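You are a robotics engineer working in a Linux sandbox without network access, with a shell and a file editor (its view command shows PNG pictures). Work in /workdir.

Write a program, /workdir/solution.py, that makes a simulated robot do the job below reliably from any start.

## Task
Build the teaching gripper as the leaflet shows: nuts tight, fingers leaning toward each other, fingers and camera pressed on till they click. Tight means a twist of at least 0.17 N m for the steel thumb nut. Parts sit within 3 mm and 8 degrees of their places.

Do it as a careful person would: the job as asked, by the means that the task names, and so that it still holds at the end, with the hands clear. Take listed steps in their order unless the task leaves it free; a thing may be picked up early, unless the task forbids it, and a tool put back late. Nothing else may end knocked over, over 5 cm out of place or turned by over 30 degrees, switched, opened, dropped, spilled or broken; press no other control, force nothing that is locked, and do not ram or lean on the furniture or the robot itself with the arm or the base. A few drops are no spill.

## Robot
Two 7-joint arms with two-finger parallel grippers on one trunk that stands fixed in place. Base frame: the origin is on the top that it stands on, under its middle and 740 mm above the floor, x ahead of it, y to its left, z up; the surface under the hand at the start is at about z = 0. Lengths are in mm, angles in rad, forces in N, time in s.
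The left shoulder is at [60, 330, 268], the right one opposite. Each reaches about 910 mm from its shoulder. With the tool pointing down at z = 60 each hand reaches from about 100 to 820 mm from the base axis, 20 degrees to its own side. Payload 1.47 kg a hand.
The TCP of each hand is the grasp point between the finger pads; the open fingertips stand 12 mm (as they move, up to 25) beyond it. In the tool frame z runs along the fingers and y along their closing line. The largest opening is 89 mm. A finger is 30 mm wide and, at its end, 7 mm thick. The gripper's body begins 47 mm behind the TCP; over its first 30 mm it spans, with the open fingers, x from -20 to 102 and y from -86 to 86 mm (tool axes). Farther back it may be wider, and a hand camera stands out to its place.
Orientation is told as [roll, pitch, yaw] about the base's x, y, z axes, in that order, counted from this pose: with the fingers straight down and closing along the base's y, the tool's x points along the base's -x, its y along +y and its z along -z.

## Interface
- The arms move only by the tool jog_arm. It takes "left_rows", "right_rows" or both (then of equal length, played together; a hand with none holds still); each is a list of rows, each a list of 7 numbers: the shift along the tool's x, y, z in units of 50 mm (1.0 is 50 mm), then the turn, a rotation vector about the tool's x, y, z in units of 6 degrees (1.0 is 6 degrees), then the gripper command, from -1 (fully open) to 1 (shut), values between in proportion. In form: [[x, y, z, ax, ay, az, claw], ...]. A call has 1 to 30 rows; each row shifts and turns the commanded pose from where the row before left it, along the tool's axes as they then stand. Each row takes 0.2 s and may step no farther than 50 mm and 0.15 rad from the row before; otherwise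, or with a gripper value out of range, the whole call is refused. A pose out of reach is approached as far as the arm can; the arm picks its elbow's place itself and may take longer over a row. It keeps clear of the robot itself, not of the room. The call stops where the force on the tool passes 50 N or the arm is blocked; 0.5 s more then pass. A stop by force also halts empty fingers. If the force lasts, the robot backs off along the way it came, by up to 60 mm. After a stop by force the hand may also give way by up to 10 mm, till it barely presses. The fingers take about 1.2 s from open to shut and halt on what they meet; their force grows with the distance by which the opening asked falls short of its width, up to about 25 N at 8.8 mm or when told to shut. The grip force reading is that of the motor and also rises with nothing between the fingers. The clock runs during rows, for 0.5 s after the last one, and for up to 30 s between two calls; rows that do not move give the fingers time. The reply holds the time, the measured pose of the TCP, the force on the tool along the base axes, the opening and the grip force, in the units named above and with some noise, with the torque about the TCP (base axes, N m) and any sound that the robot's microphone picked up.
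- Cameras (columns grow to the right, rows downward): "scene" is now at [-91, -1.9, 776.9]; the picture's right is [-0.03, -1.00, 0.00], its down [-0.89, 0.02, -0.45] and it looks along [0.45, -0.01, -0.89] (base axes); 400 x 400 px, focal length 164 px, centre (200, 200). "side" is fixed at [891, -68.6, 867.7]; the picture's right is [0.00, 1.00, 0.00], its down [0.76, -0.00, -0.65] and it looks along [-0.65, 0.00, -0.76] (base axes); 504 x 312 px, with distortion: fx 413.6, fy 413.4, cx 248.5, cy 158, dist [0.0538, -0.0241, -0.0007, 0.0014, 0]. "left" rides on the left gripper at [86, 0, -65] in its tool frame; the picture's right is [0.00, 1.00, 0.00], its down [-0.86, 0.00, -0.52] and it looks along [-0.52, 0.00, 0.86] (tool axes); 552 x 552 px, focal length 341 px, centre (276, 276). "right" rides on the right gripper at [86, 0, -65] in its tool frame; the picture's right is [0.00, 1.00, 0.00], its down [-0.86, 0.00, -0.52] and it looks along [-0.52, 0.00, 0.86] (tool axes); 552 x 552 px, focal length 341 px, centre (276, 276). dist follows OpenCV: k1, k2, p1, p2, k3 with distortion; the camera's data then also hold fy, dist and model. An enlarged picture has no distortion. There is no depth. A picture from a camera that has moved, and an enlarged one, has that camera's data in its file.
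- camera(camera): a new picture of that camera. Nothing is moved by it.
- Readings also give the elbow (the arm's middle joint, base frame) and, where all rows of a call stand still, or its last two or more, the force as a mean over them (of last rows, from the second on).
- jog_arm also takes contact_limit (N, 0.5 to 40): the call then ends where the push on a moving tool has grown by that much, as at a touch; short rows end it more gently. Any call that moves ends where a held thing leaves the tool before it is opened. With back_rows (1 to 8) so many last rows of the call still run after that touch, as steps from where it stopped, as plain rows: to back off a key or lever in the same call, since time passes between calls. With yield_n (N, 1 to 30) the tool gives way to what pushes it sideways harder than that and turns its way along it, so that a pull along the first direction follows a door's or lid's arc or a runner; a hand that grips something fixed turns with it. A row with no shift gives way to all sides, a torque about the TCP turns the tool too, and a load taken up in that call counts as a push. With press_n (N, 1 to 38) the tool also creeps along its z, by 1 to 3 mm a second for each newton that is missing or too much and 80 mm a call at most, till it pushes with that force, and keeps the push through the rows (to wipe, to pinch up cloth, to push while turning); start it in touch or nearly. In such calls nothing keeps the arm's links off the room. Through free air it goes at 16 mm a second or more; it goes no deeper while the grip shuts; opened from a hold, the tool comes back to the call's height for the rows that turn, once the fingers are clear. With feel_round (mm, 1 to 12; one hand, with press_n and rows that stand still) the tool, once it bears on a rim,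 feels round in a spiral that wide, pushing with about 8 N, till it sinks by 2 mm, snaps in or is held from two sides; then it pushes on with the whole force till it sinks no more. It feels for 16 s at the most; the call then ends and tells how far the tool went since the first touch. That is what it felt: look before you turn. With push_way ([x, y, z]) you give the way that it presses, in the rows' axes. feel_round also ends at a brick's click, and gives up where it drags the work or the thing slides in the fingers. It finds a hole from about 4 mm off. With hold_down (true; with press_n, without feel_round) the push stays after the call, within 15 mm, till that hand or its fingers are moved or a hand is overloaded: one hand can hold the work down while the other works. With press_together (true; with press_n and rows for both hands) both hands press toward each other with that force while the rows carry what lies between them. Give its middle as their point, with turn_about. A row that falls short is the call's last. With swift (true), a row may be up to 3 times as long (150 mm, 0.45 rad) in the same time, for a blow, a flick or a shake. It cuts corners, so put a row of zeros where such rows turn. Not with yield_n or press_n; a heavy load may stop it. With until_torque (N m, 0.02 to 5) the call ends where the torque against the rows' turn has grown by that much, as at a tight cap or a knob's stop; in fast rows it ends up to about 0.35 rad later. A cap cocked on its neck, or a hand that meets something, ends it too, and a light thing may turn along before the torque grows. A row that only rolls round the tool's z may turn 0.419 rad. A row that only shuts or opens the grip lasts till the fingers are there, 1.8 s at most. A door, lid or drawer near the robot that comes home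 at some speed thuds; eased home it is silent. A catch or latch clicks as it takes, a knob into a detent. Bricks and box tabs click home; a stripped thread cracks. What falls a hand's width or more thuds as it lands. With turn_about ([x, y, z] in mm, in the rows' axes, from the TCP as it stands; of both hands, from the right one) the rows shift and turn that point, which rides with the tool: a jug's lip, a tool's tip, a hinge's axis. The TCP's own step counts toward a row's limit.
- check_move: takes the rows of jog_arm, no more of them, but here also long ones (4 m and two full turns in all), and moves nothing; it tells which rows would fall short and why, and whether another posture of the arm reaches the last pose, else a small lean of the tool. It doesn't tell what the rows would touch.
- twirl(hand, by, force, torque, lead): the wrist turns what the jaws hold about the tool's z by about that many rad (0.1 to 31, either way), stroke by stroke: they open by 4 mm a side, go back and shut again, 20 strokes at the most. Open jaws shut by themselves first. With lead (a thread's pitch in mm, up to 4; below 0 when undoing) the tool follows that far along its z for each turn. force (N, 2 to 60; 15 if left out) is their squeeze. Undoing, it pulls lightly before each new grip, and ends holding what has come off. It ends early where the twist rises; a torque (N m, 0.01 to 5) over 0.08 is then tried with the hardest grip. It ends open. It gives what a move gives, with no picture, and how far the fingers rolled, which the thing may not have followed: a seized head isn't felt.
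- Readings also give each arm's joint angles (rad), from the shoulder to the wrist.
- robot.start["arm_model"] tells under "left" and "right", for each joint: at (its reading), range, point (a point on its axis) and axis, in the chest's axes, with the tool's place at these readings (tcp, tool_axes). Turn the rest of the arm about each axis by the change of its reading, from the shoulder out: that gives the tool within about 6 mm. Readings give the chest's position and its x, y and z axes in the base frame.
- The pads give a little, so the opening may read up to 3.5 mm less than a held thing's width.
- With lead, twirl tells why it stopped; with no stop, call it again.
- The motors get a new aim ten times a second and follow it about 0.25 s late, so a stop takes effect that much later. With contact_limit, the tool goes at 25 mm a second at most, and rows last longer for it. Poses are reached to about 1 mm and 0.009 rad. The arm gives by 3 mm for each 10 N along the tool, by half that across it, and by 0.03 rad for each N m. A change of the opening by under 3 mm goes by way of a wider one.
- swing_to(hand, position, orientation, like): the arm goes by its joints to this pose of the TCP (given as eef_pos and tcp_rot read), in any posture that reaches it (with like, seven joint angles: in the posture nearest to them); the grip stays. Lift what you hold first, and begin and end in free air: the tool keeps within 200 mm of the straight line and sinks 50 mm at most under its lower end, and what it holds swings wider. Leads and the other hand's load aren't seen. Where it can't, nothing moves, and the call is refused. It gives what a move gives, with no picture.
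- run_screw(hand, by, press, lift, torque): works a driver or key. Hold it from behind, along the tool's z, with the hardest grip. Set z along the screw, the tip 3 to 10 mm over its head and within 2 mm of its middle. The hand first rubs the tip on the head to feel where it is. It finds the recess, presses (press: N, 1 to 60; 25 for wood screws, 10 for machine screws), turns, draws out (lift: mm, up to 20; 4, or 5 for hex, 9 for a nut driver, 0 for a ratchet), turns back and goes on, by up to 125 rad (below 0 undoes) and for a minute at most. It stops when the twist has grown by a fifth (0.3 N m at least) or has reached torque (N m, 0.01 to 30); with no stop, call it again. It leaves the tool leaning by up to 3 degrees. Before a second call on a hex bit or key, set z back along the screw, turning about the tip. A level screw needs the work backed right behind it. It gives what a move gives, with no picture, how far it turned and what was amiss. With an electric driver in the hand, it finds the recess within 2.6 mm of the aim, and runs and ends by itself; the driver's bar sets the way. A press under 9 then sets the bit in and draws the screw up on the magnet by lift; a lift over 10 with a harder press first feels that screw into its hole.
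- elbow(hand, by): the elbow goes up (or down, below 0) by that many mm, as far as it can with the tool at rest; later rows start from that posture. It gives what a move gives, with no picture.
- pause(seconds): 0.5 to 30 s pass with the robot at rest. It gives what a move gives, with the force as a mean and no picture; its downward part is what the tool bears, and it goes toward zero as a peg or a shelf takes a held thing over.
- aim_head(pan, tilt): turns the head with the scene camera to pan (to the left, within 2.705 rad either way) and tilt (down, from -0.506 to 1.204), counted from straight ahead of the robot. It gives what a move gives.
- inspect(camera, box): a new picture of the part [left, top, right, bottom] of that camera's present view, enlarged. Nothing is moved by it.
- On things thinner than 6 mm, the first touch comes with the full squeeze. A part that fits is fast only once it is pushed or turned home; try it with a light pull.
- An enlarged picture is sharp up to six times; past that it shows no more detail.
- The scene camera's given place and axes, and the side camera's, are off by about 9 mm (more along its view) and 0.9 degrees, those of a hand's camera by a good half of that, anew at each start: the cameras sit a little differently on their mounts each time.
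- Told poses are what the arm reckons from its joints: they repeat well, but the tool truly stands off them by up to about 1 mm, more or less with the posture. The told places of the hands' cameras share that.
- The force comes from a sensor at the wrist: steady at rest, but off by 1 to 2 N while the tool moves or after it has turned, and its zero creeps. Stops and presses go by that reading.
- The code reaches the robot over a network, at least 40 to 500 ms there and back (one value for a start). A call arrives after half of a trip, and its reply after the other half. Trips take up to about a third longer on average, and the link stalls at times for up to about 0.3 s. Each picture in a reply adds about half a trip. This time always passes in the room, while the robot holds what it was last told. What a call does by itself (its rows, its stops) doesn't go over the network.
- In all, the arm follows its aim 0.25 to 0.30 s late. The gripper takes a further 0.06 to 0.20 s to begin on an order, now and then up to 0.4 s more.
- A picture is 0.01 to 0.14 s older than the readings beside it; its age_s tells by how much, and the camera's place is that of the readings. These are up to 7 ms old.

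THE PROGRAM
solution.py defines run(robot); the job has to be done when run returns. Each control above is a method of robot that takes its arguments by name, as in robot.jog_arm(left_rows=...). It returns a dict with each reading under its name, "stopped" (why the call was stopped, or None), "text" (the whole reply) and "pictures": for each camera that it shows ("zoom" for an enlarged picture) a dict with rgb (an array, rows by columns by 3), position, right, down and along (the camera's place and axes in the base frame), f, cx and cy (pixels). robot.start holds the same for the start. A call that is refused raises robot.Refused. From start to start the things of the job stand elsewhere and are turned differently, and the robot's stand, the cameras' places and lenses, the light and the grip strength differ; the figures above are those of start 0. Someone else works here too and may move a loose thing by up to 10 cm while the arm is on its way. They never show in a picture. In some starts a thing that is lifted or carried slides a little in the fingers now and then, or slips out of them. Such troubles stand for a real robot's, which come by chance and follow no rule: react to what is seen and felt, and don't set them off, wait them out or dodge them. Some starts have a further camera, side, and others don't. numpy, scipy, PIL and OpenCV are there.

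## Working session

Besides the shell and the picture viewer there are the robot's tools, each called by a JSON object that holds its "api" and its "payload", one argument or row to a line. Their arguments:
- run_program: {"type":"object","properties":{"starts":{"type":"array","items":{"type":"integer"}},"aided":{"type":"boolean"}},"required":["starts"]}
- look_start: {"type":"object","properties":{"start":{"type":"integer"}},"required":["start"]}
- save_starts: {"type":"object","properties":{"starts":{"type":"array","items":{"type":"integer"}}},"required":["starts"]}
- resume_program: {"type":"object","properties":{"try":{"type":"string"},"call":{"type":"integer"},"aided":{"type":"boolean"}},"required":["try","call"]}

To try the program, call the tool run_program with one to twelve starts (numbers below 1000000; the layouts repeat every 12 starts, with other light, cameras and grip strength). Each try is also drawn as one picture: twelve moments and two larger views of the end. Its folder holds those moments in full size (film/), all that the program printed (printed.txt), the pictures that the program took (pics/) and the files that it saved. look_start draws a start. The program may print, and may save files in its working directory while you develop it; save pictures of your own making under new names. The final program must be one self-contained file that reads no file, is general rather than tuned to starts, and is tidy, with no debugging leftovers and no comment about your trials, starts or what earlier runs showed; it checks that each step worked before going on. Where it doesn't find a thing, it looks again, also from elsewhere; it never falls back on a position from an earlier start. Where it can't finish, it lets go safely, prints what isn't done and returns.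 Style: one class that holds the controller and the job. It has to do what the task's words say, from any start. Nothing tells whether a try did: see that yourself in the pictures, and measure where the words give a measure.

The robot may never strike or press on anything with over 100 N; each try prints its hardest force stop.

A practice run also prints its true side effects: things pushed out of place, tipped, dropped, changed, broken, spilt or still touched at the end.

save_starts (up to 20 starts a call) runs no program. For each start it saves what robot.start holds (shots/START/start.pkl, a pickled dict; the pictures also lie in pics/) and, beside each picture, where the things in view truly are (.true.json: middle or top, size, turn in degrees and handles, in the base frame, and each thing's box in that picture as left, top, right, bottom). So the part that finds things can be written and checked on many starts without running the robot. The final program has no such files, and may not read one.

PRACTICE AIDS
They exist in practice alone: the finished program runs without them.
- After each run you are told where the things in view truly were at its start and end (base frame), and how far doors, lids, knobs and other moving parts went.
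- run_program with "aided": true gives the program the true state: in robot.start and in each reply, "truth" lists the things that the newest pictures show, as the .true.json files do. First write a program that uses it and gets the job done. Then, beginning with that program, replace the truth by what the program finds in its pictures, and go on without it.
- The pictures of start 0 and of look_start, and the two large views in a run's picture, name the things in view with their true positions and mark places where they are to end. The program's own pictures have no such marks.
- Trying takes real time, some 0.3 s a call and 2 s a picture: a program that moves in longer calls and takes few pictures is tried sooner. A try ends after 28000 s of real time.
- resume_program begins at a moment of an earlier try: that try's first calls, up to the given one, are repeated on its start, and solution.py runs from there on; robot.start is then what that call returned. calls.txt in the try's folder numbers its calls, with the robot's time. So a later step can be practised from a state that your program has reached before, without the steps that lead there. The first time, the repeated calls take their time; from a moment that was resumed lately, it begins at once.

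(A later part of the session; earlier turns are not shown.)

{"api": "run_program", "payload": {
  "starts": [124,125,126,127,128,129,130,131],
  "aided": true
}}

```text
start 124: the program ran to its end; ended at 3253 s after 1051 calls; force stops 0; side effects: none; picture: runs/033_start124/film.png
truly, at the start (base frame, mm): brass pinion middle [223.0, 102.0, 6.0], turned -57.0 degrees; toothed rack middle [221.0, 266.0, 20.0], turned -87.0 degrees; toothed rack middle [295.0, 281.0, 20.0], turned -78.0 degrees; spacer middle [161.0, -172.0, 7.0], turned -108.0 degrees; spacer middle [85.0, -94.0, 7.0], turned -92.0 degrees; spacer middle [390.0, -38.0, 7.0], turned -91.0 degrees; spacer middle [269.0, -261.0, 7.0], turned -82.0 degrees; slotted cover middle [437.0, -306.0, 19.0], turned -98.0 degrees; rubber tip middle [167.0, -3.0, 12.0], turned -56.0 degrees; rubber tip middle [259.0, -66.0, 12.0], turned -110.0 degrees; steel thumb nut middle [199.0, -287.0, 8.0], turned -74.0 degrees; steel thumb nut middle [141.0, -239.0, 8.0], turned -92.0 degrees; steel thumb nut middle [349.0, -256.0, 8.0], turned -76.0 degrees; steel thumb nut middle [349.0, -316.0, 8.0], turned -85.0 degrees; gripper finger middle [435.0, 66.0, 34.0], turned -77.0 degrees; gripper finger middle [434.0, 201.0, 34.0], turned -119.0 degrees
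truly, at the end (base frame, mm): brass pinion middle [330.0, 0.0, 51.0], turned -37.0 degrees; toothed rack middle [343.0, 14.0, 65.0], turned 90.0 degrees; toothed rack middle [318.0, -15.0, 65.0], turned -90.0 degrees; spacer middle [357.0, -93.0, 51.0], turned 173.0 degrees; spacer middle [357.0, 93.0, 51.0], turned -46.0 degrees; spacer middle [304.0, 93.0, 51.0], turned 89.0 degrees; spacer middle [303.0, -93.0, 51.0], turned -45.0 degrees; slotted cover middle [331.0, -1.0, 60.0], turned -90.0 degrees; rubber tip middle [330.0, 37.0, 133.0], turned -90.0 degrees; rubber tip middle [331.0, -38.0, 133.0], turned 90.0 degrees; steel thumb nut middle [357.0, -93.0, 71.0], turned -77.0 degrees; steel thumb nut middle [303.0, -93.0, 71.0], turned 70.0 degrees; steel thumb nut middle [357.0, 93.0, 71.0], turned -38.0 degrees; steel thumb nut middle [303.0, 93.0, 71.0], turned -66.0 degrees; gripper finger middle [330.0, -47.0, 105.0], turned -90.0 degrees; gripper finger middle [330.0, 46.0, 105.0], turned 90.0 degrees
undone: []
built 17 t 3253.3 calls 1051 cpu 692

start 125: the program ran to its end; ended at 2661 s after 818 calls; force stops 0; side effects: none; picture: runs/033_start125/film.png
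truly, at the start (base frame, mm): brass pinion middle [238.0, 195.0, 6.0], turned -123.0 degrees; toothed rack middle [143.0, 227.0, 20.0], turned -113.0 degrees; toothed rack middle [256.0, 290.0, 20.0], turned -123.0 degrees; spacer middle [237.0, -149.0, 7.0], turned -117.0 degrees; spacer middle [322.0, -229.0, 7.0], turned -81.0 degrees; spacer middle [276.0, -165.0, 7.0], turned -73.0 degrees; spacer middle [258.0, -231.0, 7.0], turned -61.0 degrees; slotted cover middle [407.0, -277.0, 19.0], turned -98.0 degrees; rubber tip middle [164.0, 24.0, 12.0], turned -66.0 degrees; rubber tip middle [215.0, 6.0, 12.0], turned -113.0 degrees; steel thumb nut middle [157.0, -240.0, 8.0], turned -84.0 degrees; steel thumb nut middle [194.0, -374.0, 8.0], turned -108.0 degrees; steel thumb nut middle [265.0, -278.0, 8.0], turned -72.0 degrees; steel thumb nut middle [294.0, -381.0, 8.0], turned -64.0 degrees; gripper finger middle [351.0, 258.0, 34.0], turned -62.0 degrees; gripper finger middle [494.0, 220.0, 34.0], turned -114.0 degrees
truly, at the end (base frame, mm): brass pinion middle [330.0, 0.0, 51.0], turned -38.0 degrees; toothed rack middle [343.0, 14.0, 65.0], turned 90.0 degrees; toothed rack middle [317.0, -15.0, 65.0], turned -90.0 degrees; spacer middle [303.0, 92.0, 51.0], turned -72.0 degrees; spacer middle [357.0, -93.0, 51.0], turned -117.0 degrees; spacer middle [357.0, 94.0, 51.0], turned -159.0 degrees; spacer middle [304.0, -93.0, 51.0], turned -178.0 degrees; slotted cover middle [330.0, 1.0, 60.0], turned -90.0 degrees; rubber tip middle [330.0, 37.0, 133.0], turned -91.0 degrees; rubber tip middle [330.0, -38.0, 133.0], turned 90.0 degrees; steel thumb nut middle [357.0, -93.0, 71.0], turned 63.0 degrees; steel thumb nut middle [303.0, -93.0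, 71.0], turned -77.0 degrees; steel thumb nut middle [303.0, 93.0, 71.0], turned 6.0 degrees; steel thumb nut middle [357.0, 93.0, 71.0], turned -10.0 degrees; gripper finger middle [330.0, -47.0, 105.0], turned -90.0 degrees; gripper finger middle [330.0, 46.0, 105.0], turned 90.0 degrees
undone: []
built 17 t 2660.4 calls 818 cpu 476

start 126: the program ran to its end; ended at 3386 s after 1135 calls; force stops 0; side effects: none; picture: runs/033_start126/film.png
truly, at the start (base frame, mm): brass pinion middle [166.0, 142.0, 6.0], turned -101.0 degrees; toothed rack middle [168.0, 297.0, 20.0], turned -75.0 degrees; toothed rack middle [289.0, 293.0, 20.0], turned -77.0 degrees; spacer middle [125.0, -85.0, 7.0], turned -61.0 degrees; spacer middle [224.0, -178.0, 7.0], turned -115.0 degrees; spacer middle [286.0, -114.0, 7.0], turned -77.0 degrees; spacer middle [264.0, -187.0, 7.0], turned -86.0 degrees; slotted cover middle [406.0, -328.0, 19.0], turned -83.0 degrees; rubber tip middle [228.0, -58.0, 12.0], turned -82.0 degrees; rubber tip middle [217.0, 82.0, 12.0], turned -106.0 degrees; steel thumb nut middle [124.0, -159.0, 8.0], turned -96.0 degrees; steel thumb nut middle [140.0, -211.0, 8.0], turned -118.0 degrees; steel thumb nut middle [326.0, -166.0, 8.0], turned -118.0 degrees; steel thumb nut middle [284.0, -316.0, 8.0], turned -71.0 degrees; gripper finger middle [444.0, 175.0, 34.0], turned -115.0 degrees; gripper finger middle [501.0, 266.0, 34.0], turned -59.0 degrees
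truly, at the end (base frame, mm): brass pinion middle [330.0, 0.0, 51.0], turned -64.0 degrees; toothed rack middle [343.0, 13.0, 65.0], turned 90.0 degrees; toothed rack middle [317.0, -14.0, 65.0], turned -90.0 degrees; spacer middle [303.0, -93.0, 51.0], turned -42.0 degrees; spacer middle [356.0, -93.0, 51.0], turned -100.0 degrees; spacer middle [357.0, 93.0, 51.0], turned 107.0 degrees; spacer middle [303.0, 93.0, 51.0], turned -37.0 degrees; slotted cover middle [330.0, -1.0, 60.0], turned 89.0 degrees; rubber tip middle [330.0, 37.0, 133.0], turned 90.0 degrees; rubber tip middle [330.0, -37.0, 133.0], turned -91.0 degrees; steel thumb nut middle [303.0, -93.0, 71.0], turned -101.0 degrees; steel thumb nut middle [357.0, 93.0, 71.0], turned -171.0 degrees; steel thumb nut middle [357.0, -93.0, 71.0], turned -158.0 degrees; steel thumb nut middle [303.0, 93.0, 71.0], turned 104.0 degrees; gripper finger middle [330.0, -46.0, 105.0], turned -90.0 degrees; gripper finger middle [330.0, 45.0, 105.0], turned 90.0 degrees
undone: []
built 17 t 3386.1 calls 1135 cpu 1003

start 127: the program ran to its end; ended at 4312 s after 1323 calls; force stops 0; side effects: none; picture: runs/033_start127/film.png
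truly, at the start (base frame, mm): brass pinion middle [241.0, 160.0, 6.0], turned -89.0 degrees; toothed rack middle [157.0, 198.0, 20.0], turned -82.0 degrees; toothed rack middle [340.0, 264.0, 20.0], turned -103.0 degrees; spacer middle [130.0, -119.0, 7.0], turned -86.0 degrees; spacer middle [334.0, -241.0, 7.0], turned -101.0 degrees; spacer middle [283.0, -149.0, 7.0], turned -84.0 degrees; spacer middle [195.0, -148.0, 7.0], turned -98.0 degrees; slotted cover middle [413.0, -252.0, 19.0], turned -93.0 degrees; rubber tip middle [225.0, -56.0, 12.0], turned -93.0 degrees; rubber tip middle [261.0, 11.0, 12.0], turned -94.0 degrees; steel thumb nut middle [270.0, -282.0, 8.0], turned -105.0 degrees; gripper finger middle [465.0, 61.0, 34.0], turned -111.0 degrees; gripper finger middle [450.0, 198.0, 34.0], turned -79.0 degrees; wrist camera middle [384.0, 107.0, 15.0], turned 6.0 degrees; cover rest middle [413.0, -252.0, 8.0], turned -93.0 degrees; leaflet middle [618.0, -2.0, 133.0], turned -87.0 degrees
truly, at the end (base frame, mm): brass pinion middle [330.0, 0.0, 51.0], turned -44.0 degrees; toothed rack middle [343.0, 13.0, 65.0], turned 90.0 degrees; toothed rack middle [317.0, -13.0, 65.0], turned -90.0 degrees; spacer middle [358.0, -93.0, 51.0], turned -67.0 degrees; spacer middle [303.0, 93.0, 51.0], turned 173.0 degrees; spacer middle [303.0, -94.0, 51.0], turned -37.0 degrees; spacer middle [357.0, 92.0, 51.0], turned -67.0 degrees; slotted cover middle [330.0, -1.0, 60.0], turned -90.0 degrees; rubber tip middle [216.0, -29.0, 9.0], turned -50.0 degrees; rubber tip middle [330.0, -36.0, 133.0], turned 90.0 degrees; steel thumb nut middle [303.0, -93.0, 71.0], turned -107.0 degrees; steel thumb nut middle [303.0, 93.0, 71.0], turned -76.0 degrees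; steel thumb nut middle [357.0, 93.0, 71.0], turned -111.0 degrees; steel thumb nut middle [357.0, -93.0, 71.0], turned -129.0 degrees; gripper finger middle [330.0, 46.0, 105.0], turned 90.0 degrees; gripper finger middle [330.0, -45.0, 105.0], turned -90.0 degrees
undone: ['tip 2', 'camera']
built 15 t 4311.4 calls 1323 cpu 911

start 128: the program ran to its end; ended at 4677 s after 1517 calls; force stops 0; side effects: none; picture: runs/033_start128/film.png
truly, at the start (base frame, mm): brass pinion middle [295.0, 75.0, 6.0], turned -114.0 degrees; toothed rack middle [100.0, 175.0, 20.0], turned -115.0 degrees; toothed rack middle [279.0, 206.0, 20.0], turned -107.0 degrees; spacer middle [164.0, -202.0, 7.0], turned -69.0 degrees; spacer middle [280.0, -234.0, 7.0], turned -98.0 degrees; spacer middle [109.0, -126.0, 7.0], turned -117.0 degrees; spacer middle [159.0, -266.0, 7.0], turned -62.0 degrees; slotted cover middle [439.0, -342.0, 19.0], turned -108.0 degrees; rubber tip middle [214.0, -95.0, 12.0], turned -68.0 degrees; rubber tip middle [202.0, 73.0, 12.0], turned -78.0 degrees; steel thumb nut middle [328.0, -259.0, 8.0], turned -60.0 degrees; steel thumb nut middle [326.0, -435.0, 8.0], turned -115.0 degrees; steel thumb nut middle [222.0, -339.0, 8.0], turned -74.0 degrees; steel thumb nut middle [265.0, -285.0, 8.0], turned -111.0 degrees; gripper finger middle [383.0, 150.0, 34.0], turned -109.0 degrees; gripper finger middle [342.0, 267.0, 34.0], turned -92.0 degrees
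truly, at the end (base frame, mm): brass pinion middle [280.0, -50.0, 51.0], turned 135.0 degrees; toothed rack middle [293.0, -38.0, 65.0], turned 89.0 degrees; toothed rack middle [267.0, -63.0, 65.0], turned -90.0 degrees; spacer middle [307.0, 43.0, 51.0], turned 17.0 degrees; spacer middle [253.0, -143.0, 51.0], turned -31.0 degrees; spacer middle [253.0, 43.0, 51.0], turned -57.0 degrees; spacer middle [307.0, -143.0, 51.0], turned -110.0 degrees; slotted cover middle [280.0, -50.0, 60.0], turned -90.0 degrees; rubber tip middle [281.0, -14.0, 133.0], turned -89.0 degrees; rubber tip middle [280.0, -87.0, 133.0], turned -90.0 degrees; steel thumb nut middle [253.0, 43.0, 71.0], turned -22.0 degrees; steel thumb nut middle [307.0, 43.0, 71.0], turned 32.0 degrees; steel thumb nut middle [253.0, -143.0, 71.0], turned -37.0 degrees; steel thumb nut middle [307.0, -143.0, 71.0], turned -130.0 degrees; gripper finger middle [280.0, -6.0, 105.0], turned 91.0 degrees; gripper finger middle [280.0, -95.0, 105.0], turned -90.0 degrees
undone: []
built 17 t 4676.8 calls 1517 cpu 930

start 129: the program ran to its end; ended at 4131 s after 1073 calls; force stops 0; side effects: none; picture: runs/033_start129/film.png
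truly, at the start (base frame, mm): brass pinion middle [160.0, 59.0, 6.0], turned -84.0 degrees; toothed rack middle [151.0, 246.0, 20.0], turned -82.0 degrees; toothed rack middle [340.0, 260.0, 20.0], turned -115.0 degrees; spacer middle [117.0, -92.0, 7.0], turned -126.0 degrees; spacer middle [185.0, -147.0, 7.0], turned -92.0 degrees; spacer middle [163.0, -43.0, 7.0], turned -101.0 degrees; spacer middle [386.0, -174.0, 7.0], turned -129.0 degrees; slotted cover middle [525.0, -286.0, 19.0], turned -85.0 degrees; rubber tip middle [262.0, 34.0, 12.0], turned -121.0 degrees; rubber tip middle [227.0, 105.0, 12.0], turned -132.0 degrees; steel thumb nut middle [204.0, -296.0, 8.0], turned -95.0 degrees; steel thumb nut middle [191.0, -343.0, 8.0], turned -107.0 degrees; steel thumb nut middle [398.0, -273.0, 8.0], turned -73.0 degrees; steel thumb nut middle [402.0, -355.0, 8.0], turned -126.0 degrees; gripper finger middle [387.0, 174.0, 34.0], turned -47.0 degrees; gripper finger middle [425.0, 265.0, 34.0], turned -106.0 degrees
truly, at the end (base frame, mm): brass pinion middle [330.0, 0.0, 51.0], turned -38.0 degrees; toothed rack middle [343.0, 14.0, 65.0], turned 90.0 degrees; toothed rack middle [317.0, -14.0, 65.0], turned -90.0 degrees; spacer middle [357.0, -93.0, 51.0], turned -99.0 degrees; spacer middle [357.0, 93.0, 51.0], turned -68.0 degrees; spacer middle [303.0, 93.0, 51.0], turned 172.0 degrees; spacer middle [303.0, -93.0, 51.0], turned -67.0 degrees; slotted cover middle [330.0, 0.0, 60.0], turned -90.0 degrees; rubber tip middle [330.0, 37.0, 133.0], turned 90.0 degrees; rubber tip middle [331.0, -37.0, 133.0], turned -90.0 degrees; steel thumb nut middle [357.0, 93.0, 71.0], turned -83.0 degrees; steel thumb nut middle [303.0, -93.0, 71.0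], turned -99.0 degrees; steel thumb nut middle [357.0, -93.0, 71.0], turned -81.0 degrees; steel thumb nut middle [303.0, 93.0, 71.0], turned -169.0 degrees; gripper finger middle [330.0, -46.0, 105.0], turned -90.0 degrees; gripper finger middle [330.0, 46.0, 105.0], turned 90.0 degrees
undone: []
built 17 t 4131.2 calls 1073 cpu 1333

start 130: the program ran to its end; ended at 2559 s after 821 calls; force stops 0; side effects: none; picture: runs/033_start130/film.png
truly, at the start (base frame, mm): brass pinion middle [161.0, 143.0, 6.0], turned -114.0 degrees; toothed rack middle [237.0, 332.0, 20.0], turned -51.0 degrees; toothed rack middle [350.0, 280.0, 20.0], turned -128.0 degrees; spacer middle [219.0, -189.0, 7.0], turned -78.0 degrees; spacer middle [352.0, -116.0, 7.0], turned -86.0 degrees; spacer middle [392.0, -80.0, 7.0], turned -80.0 degrees; spacer middle [255.0, -227.0, 7.0], turned -82.0 degrees; slotted cover middle [439.0, -302.0, 19.0], turned -97.0 degrees; rubber tip middle [219.0, -79.0, 12.0], turned -57.0 degrees; rubber tip middle [282.0, -130.0, 12.0], turned -70.0 degrees; steel thumb nut middle [322.0, -209.0, 8.0], turned -105.0 degrees; steel thumb nut middle [160.0, -353.0, 8.0], turned -125.0 degrees; steel thumb nut middle [233.0, -304.0, 8.0], turned -73.0 degrees; steel thumb nut middle [316.0, -273.0, 8.0], turned -86.0 degrees; gripper finger middle [429.0, 203.0, 34.0], turned -78.0 degrees; gripper finger middle [342.0, 148.0, 34.0], turned -90.0 degrees
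truly, at the end (base frame, mm): brass pinion middle [330.0, 0.0, 51.0], turned -65.0 degrees; toothed rack middle [343.0, 14.0, 65.0], turned 90.0 degrees; toothed rack middle [317.0, -13.0, 65.0], turned -90.0 degrees; spacer middle [357.0, -93.0, 51.0], turned -143.0 degrees; spacer middle [358.0, 93.0, 51.0], turned 82.0 degrees; spacer middle [304.0, -93.0, 51.0], turned -157.0 degrees; spacer middle [303.0, 93.0, 51.0], turned 177.0 degrees; slotted cover middle [330.0, 0.0, 60.0], turned -90.0 degrees; rubber tip middle [331.0, -36.0, 133.0], turned 90.0 degrees; rubber tip middle [331.0, 37.0, 133.0], turned -90.0 degrees; steel thumb nut middle [303.0, -93.0, 71.0], turned -140.0 degrees; steel thumb nut middle [357.0, 93.0, 71.0], turned -150.0 degrees; steel thumb nut middle [357.0, -93.0, 71.0], turned -123.0 degrees; steel thumb nut middle [303.0, 93.0, 71.0], turned -46.0 degrees; gripper finger middle [330.0, 46.0, 105.0], turned 90.0 degrees; gripper finger middle [330.0, -45.0, 105.0], turned -90.0 degrees
undone: []
built 17 t 2559.2 calls 821 cpu 740

start 131: the program ran to its end; ended at 2843 s after 934 calls; force stops 0; side effects: none; picture: runs/033_start131/film.png
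truly, at the start (base frame, mm): brass pinion middle [224.0, 180.0, 6.0], turned -74.0 degrees; toothed rack middle [162.0, 278.0, 20.0], turned -79.0 degrees; toothed rack middle [359.0, 324.0, 20.0], turned -70.0 degrees; spacer middle [177.0, -144.0, 7.0], turned -107.0 degrees; spacer middle [274.0, -127.0, 7.0], turned -107.0 degrees; spacer middle [196.0, -47.0, 7.0], turned -118.0 degrees; spacer middle [381.0, -231.0, 7.0], turned -85.0 degrees; slotted cover middle [539.0, -239.0, 19.0], turned -60.0 degrees; rubber tip middle [310.0, 120.0, 12.0], turned -72.0 degrees; rubber tip middle [235.0, 31.0, 12.0], turned -96.0 degrees; steel thumb nut middle [377.0, -158.0, 8.0], turned -79.0 degrees; steel thumb nut middle [180.0, -333.0, 8.0], turned -101.0 degrees; steel thumb nut middle [323.0, -259.0, 8.0], turned -84.0 degrees; steel thumb nut middle [318.0, -386.0, 8.0], turned -98.0 degrees; gripper finger middle [429.0, 141.0, 34.0], turned -66.0 degrees; gripper finger middle [426.0, 198.0, 34.0], turned -81.0 degrees
truly, at the end (base frame, mm): brass pinion middle [330.0, 0.0, 51.0], turned -167.0 degrees; toothed rack middle [317.0, -14.0, 65.0], turned -90.0 degrees; toothed rack middle [343.0, 14.0, 65.0], turned 90.0 degrees; spacer middle [303.0, -93.0, 51.0], turned 112.0 degrees; spacer middle [357.0, 93.0, 51.0], turned 137.0 degrees; spacer middle [357.0, -93.0, 51.0], turned -117.0 degrees; spacer middle [303.0, 93.0, 51.0], turned -52.0 degrees; slotted cover middle [330.0, 0.0, 60.0], turned 90.0 degrees; rubber tip middle [330.0, 37.0, 133.0], turned 90.0 degrees; rubber tip middle [330.0, -37.0, 133.0], turned 90.0 degrees; steel thumb nut middle [357.0, 93.0, 71.0], turned -99.0 degrees; steel thumb nut middle [357.0, -93.0, 71.0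], turned -168.0 degrees; steel thumb nut middle [303.0, -93.0, 71.0], turned -17.0 degrees; steel thumb nut middle [303.0, 93.0, 71.0], turned 8.0 degrees; gripper finger middle [330.0, -46.0, 105.0], turned -90.0 degrees; gripper finger middle [330.0, 46.0, 105.0], turned 90.0 degrees
undone: []
built 17 t 2843.1 calls 934 cpu 724
```

```bash
pkill -f t_chain2; cd /workdir/dev; tail -5 /tmp/c1.txt /tmp/c2.txt; ls /tmp/np_* 2>/dev/null | wc -l; tail -n 40 ../runs/033_start127/log.txt | cut -c1-220; cat ../runs/033_start127/printed.txt | tail -5
```

```text
10
        >pick (tip, [213.3 -31.2 0.2 -0.0 -0.0 130.7]) Plan(1.6 left g[0.0 0.0 29.4 0.0 0.0 0.0] w17 pick[213.3 -31.2 29.6 -0.0 -0.0 130.7] place[329.8 35.5 150.2 -0.0 0.0 180.0]) view
          >travel [213.3 -31.2 84.6 -0.0 -0.0 130.7] [213.3 -31.2 29.6 -0.0 -0.0 130.7]
            #1310 jog_arm left_rows=30 t4278 [214.2, -30.5, 85.2] [ -0.1  -0.3 131. ] F[-0.29, -0.17, -0.34] M[0.0, -0.01, -0.02] op 27.2 gf 0.1 
            #1311 jog_arm left_rows=3 t4280 [214.2, -30.4, 85.1] [ -0.1  -0.3 131. ] F[-0.24, -0.18, -0.42] M[0.0, -0.04, -0.02] op 27.2 gf 0.1 
          #1312 inspect camera=left box=[187, 187, 364, 364] 
               truth [('tip', [216.0, -29.0, 9.0], -50.0, 90)]
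          FIT180 pick tip Fit([213.5 -31.0 -0.1 0.1 0.0 130.0] sc 0.53 seen 1.00 n 246) moved [ 0.24  0.17 -0.3 ] [-0.04  0.04 -0.71]
          FIT181 pick tip Fit([213.5 -31.1 -0.1 0.1 -0.0 128.4] sc 0.38 seen 1.00 n 122) moved [-0.05 -0.09 -0.06] [-0.05  0.07 -1.6 ]
        <pick False 
    <bring False 
    >bring tip 2 3
      >fetch tip 2 3
        >plan (tip, [213.3 -31.2 0.2 -0.0 -0.0 130.7]) tip 2 {left,right}
        <plan (Plan(1.6 left g[0.0 0.0 29.4 0.0 0.0 0.0] w17 pick[213.3 -31.2 29.6 -0.0 -0.0 130.7] place[329.8 35.5 150.2 -0.0 0.0 180.0]), True) 
        >face (tip, [213.3 -31.2 0.2 -0.0 -0.0 130.7]) 217.30 [213.3 -31.2 29.6 -0.0 -0.0 130.7]
          >travel [213.3 -31.2 119.6 -0.0 -0.0 130.7]
            #1314 jog_arm left_rows=25 t4288 [214.4, -30.6, 119.7] [  0.3   0.2 130.6] F[-0.31, -0.21, -0.57] M[0.04, -0.05, -0.01] op 27.2 gf 0.0 
        <face True 
        #1315 camera camera=left 
        >review view (tip, [213.3 -31.2 0.2 -0.0 -0.0 130.7])
        >search tip [213.28 -31.19  12.24]
          >look_about tip [213.28 -31.19  12.24]
            >face (spacer, [213.3 -31.2 12.2 0.0 0.0 0.0]) 290 unlike=()
              >travel [214.1 -31.7 224.7 0.0 5.0 120.0]
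                #1317 jog_arm left_rows=14 t4293 [214.6, -31.1, 224.2] [ -0.2   5.  120.2] F[-0.26, -0.07, -0.29] M[-0.02, -0.04, -0.01] op 27.2 gf 0.0 
            <face True 
            #1318 camera camera=left 
            >review view
          <look_about True 
        <search True 
        LOOSE [('camera', 383, 106), ('tip', 217, -32)]
    <bring False 
  <do_step False cpu 62
  >park
    >travel [170.1 709.9 330.0 0.0 0.0 130.0]
      #1320 jog_arm left_rows=30 t4302 [453.7, 390.7, 280.9] [ -2.2   0.8 125.3] F[-0.3, -0.2, -0.4] M[0.0, -0.06, -0.01] op 27.2 gf 0.0 
      #1321 jog_arm left_rows=30 t4308 [167.8, 709.8, 330.0] [  0.    0.  130.3] F[-0.17, 0.0, -0.27] M[-0.03, -0.03, -0.01] op 27.2 gf 0.1 
      #1322 jog_arm left_rows=1 t4310 [167.8, 709.8, 330.0] [  0.    0.  130.3] F[-0.24, -0.08, -0.28] M[0.02, -0.07, -0.01] op 27.2 gf 0.0 
      #1323 elbow by=87.93493297427347 t4311 [167.9, 709.4, 330.2] [  0.    0.  130.2] F[-0.1, -0.2, -0.7] M[0.0, -0.03, -0.01] op 27.2 gf 0.0 
<build (tip 2, camera) cpu 910
undone: ['tip 2', 'camera']
built 15 t 4311.4 calls 1323 cpu 911tail: option used in invalid context -- 5
```

```bash
cd /workdir/dev; tail -n 5 /tmp/c1.txt; tail -n 5 /tmp/c2.txt; grep -n "do_step\|<pick\|DROP\|drop\|>search\|<bring\|LOOSE" ../runs/033_start127/log.txt | tail -n 70 | cut -c1-200
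```

```text
50 021_start78 camera [409. 112.  17.] up -0.9: [l 5.4 lean 20/60 390,239 up0.0] [l 9.5 lean 30/60 SEAT] 34s
51 021_start83 nut 3 [ 353. -417.   12.] up 0.6: [r 4.2 lean 34/22 SEAT] 13s
52 021_start83 spacer 4 [239. -96.   8.] up 0.0: [r 2.2 lean 4/4 195,-45 up0.0] [r 12.1 lean 30/60 195,-44 up-1.0] [l 2.7 lean 0/0 SEAT] 165s
53 021_start85 nut 2 [ 195. -246.   12.] up -0.0: [r 6.6 lean 30/60 345,-390 up1.0] [r 1.4 lean 0/0 SEAT] 85s
54 021_start81 nut 2 [ 409. -359.    8.] up -1.0: [r 6.3 lean 60/30 404,-360 up-0.0] [r 7.2 lean 68/22 SEAT] 36s
53 021_start85 spacer 1 [116. -71.   8.] up 0.0: [r 8.6 lean 68/22 SEAT] 33s
54 021_start85 nut 2 [ 155. -275.   12.] up -0.0: [r 3.0 lean 33/3 345,-390 up-0.0] [r 7.1 lean 68/22 SEAT] 120s
55 021_start77 nut 2 [ 202. -297.   12.] up -0.0: [r 7.2 lean 68/22 SEAT] 32s
56 021_start83 spacer 3 [ 198. -113.    8.] up 0.0: [r 2.6 lean 4/4 194,-45 up-0.0] [r 12.1 lean 68/22 SEAT] 145s
57 021_start81 pinion [232.  60.  20.] up 0.0: [l 1.9 lean 0/0 345,390 up0.0] [l 7.3 lean 68/22 SEAT] 111s
1488:  >do_step nut 3
1520:        <pick True 
1552:    <bring True cpu 11
1576:  <do_step True cpu 12
1577:  >do_step nut 4
1626:        <pick True 
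1661:    <bring True cpu 14
1686:  <do_step True cpu 15
1687:  >do_step finger 1
1719:        <pick True 
1751:    <bring True cpu 6
1752:  <do_step True cpu 6
1753:  >do_step finger 2
1780:        <pick True 
1794:          >search finger
1851:          LOOSE [('camera', 384, 106), ('tip', 261, 8), ('finger', 393, 36)]
1854:    <bring False cpu 39
1906:        <pick True 
2029:    <bring False cpu 28
2080:        <pick True 
2198:    <bring False cpu 15
2250:        <pick True 
2286:    <bring True cpu 10
2287:  <do_step True cpu 91
2288:  >do_step tip 1
2317:        <pick True 
2351:    <bring True cpu 5
2352:  <do_step True cpu 5
2353:  >do_step tip 2
2354:    >search tip
2373:      LOOSE [('camera', 384, 106)]
2530:    LOOSE [('camera', 385, 107), ('tip', 218, -28)]
2547:        >search tip [218.29 -27.57  12.05]
2594:          LOOSE [('camera', 385, 107)]
2661:        LOOSE [('camera', 383, 106), ('tip', 218, -27)]
2663:    <bring False cpu 13
2674:        >search tip [217.69 -26.8   11.85]
2684:        LOOSE [('camera', 383, 106), ('tip', 215, -28)]
2685:    <bring False 
2708:        <pick False 
2710:    <bring False cpu 3
2722:        >search tip [213.18 -31.2   12.22]
2732:        LOOSE [('camera', 383, 106), ('tip', 215, -28)]
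2734:    <bring False cpu 3
2755:        <pick False 
2757:    <bring False cpu 3
2768:        >search tip [213.37 -31.03  12.27]
2778:        LOOSE [('camera', 383, 106), ('tip', 215, -28)]
2780:    <bring False cpu 3
2801:        <pick False 
2803:    <bring False cpu 3
2814:        >search tip [213.15 -31.22  12.24]
2824:        LOOSE [('camera', 383, 106), ('tip', 215, -28)]
2826:    <bring False cpu 3
2847:        <pick False 
2848:    <bring False 
2859:        >search tip [213.34 -31.1   12.21]
2869:        LOOSE [('camera', 383, 106), ('tip', 215, -29)]
2871:    <bring False cpu 3
2892:        <pick False 
2893:    <bring False 
2904:        >search tip [213.22 -30.88  12.34]
2914:        LOOSE [('camera', 383, 106), ('tip', 215, -29)]
2915:    <bring False 
2936:        <pick False 
2937:    <bring False 
2948:        >search tip [213.28 -31.19  12.24]
2958:        LOOSE [('camera', 383, 106), ('tip', 217, -32)]
2959:    <bring False 
2960:  <do_step False cpu 62
```

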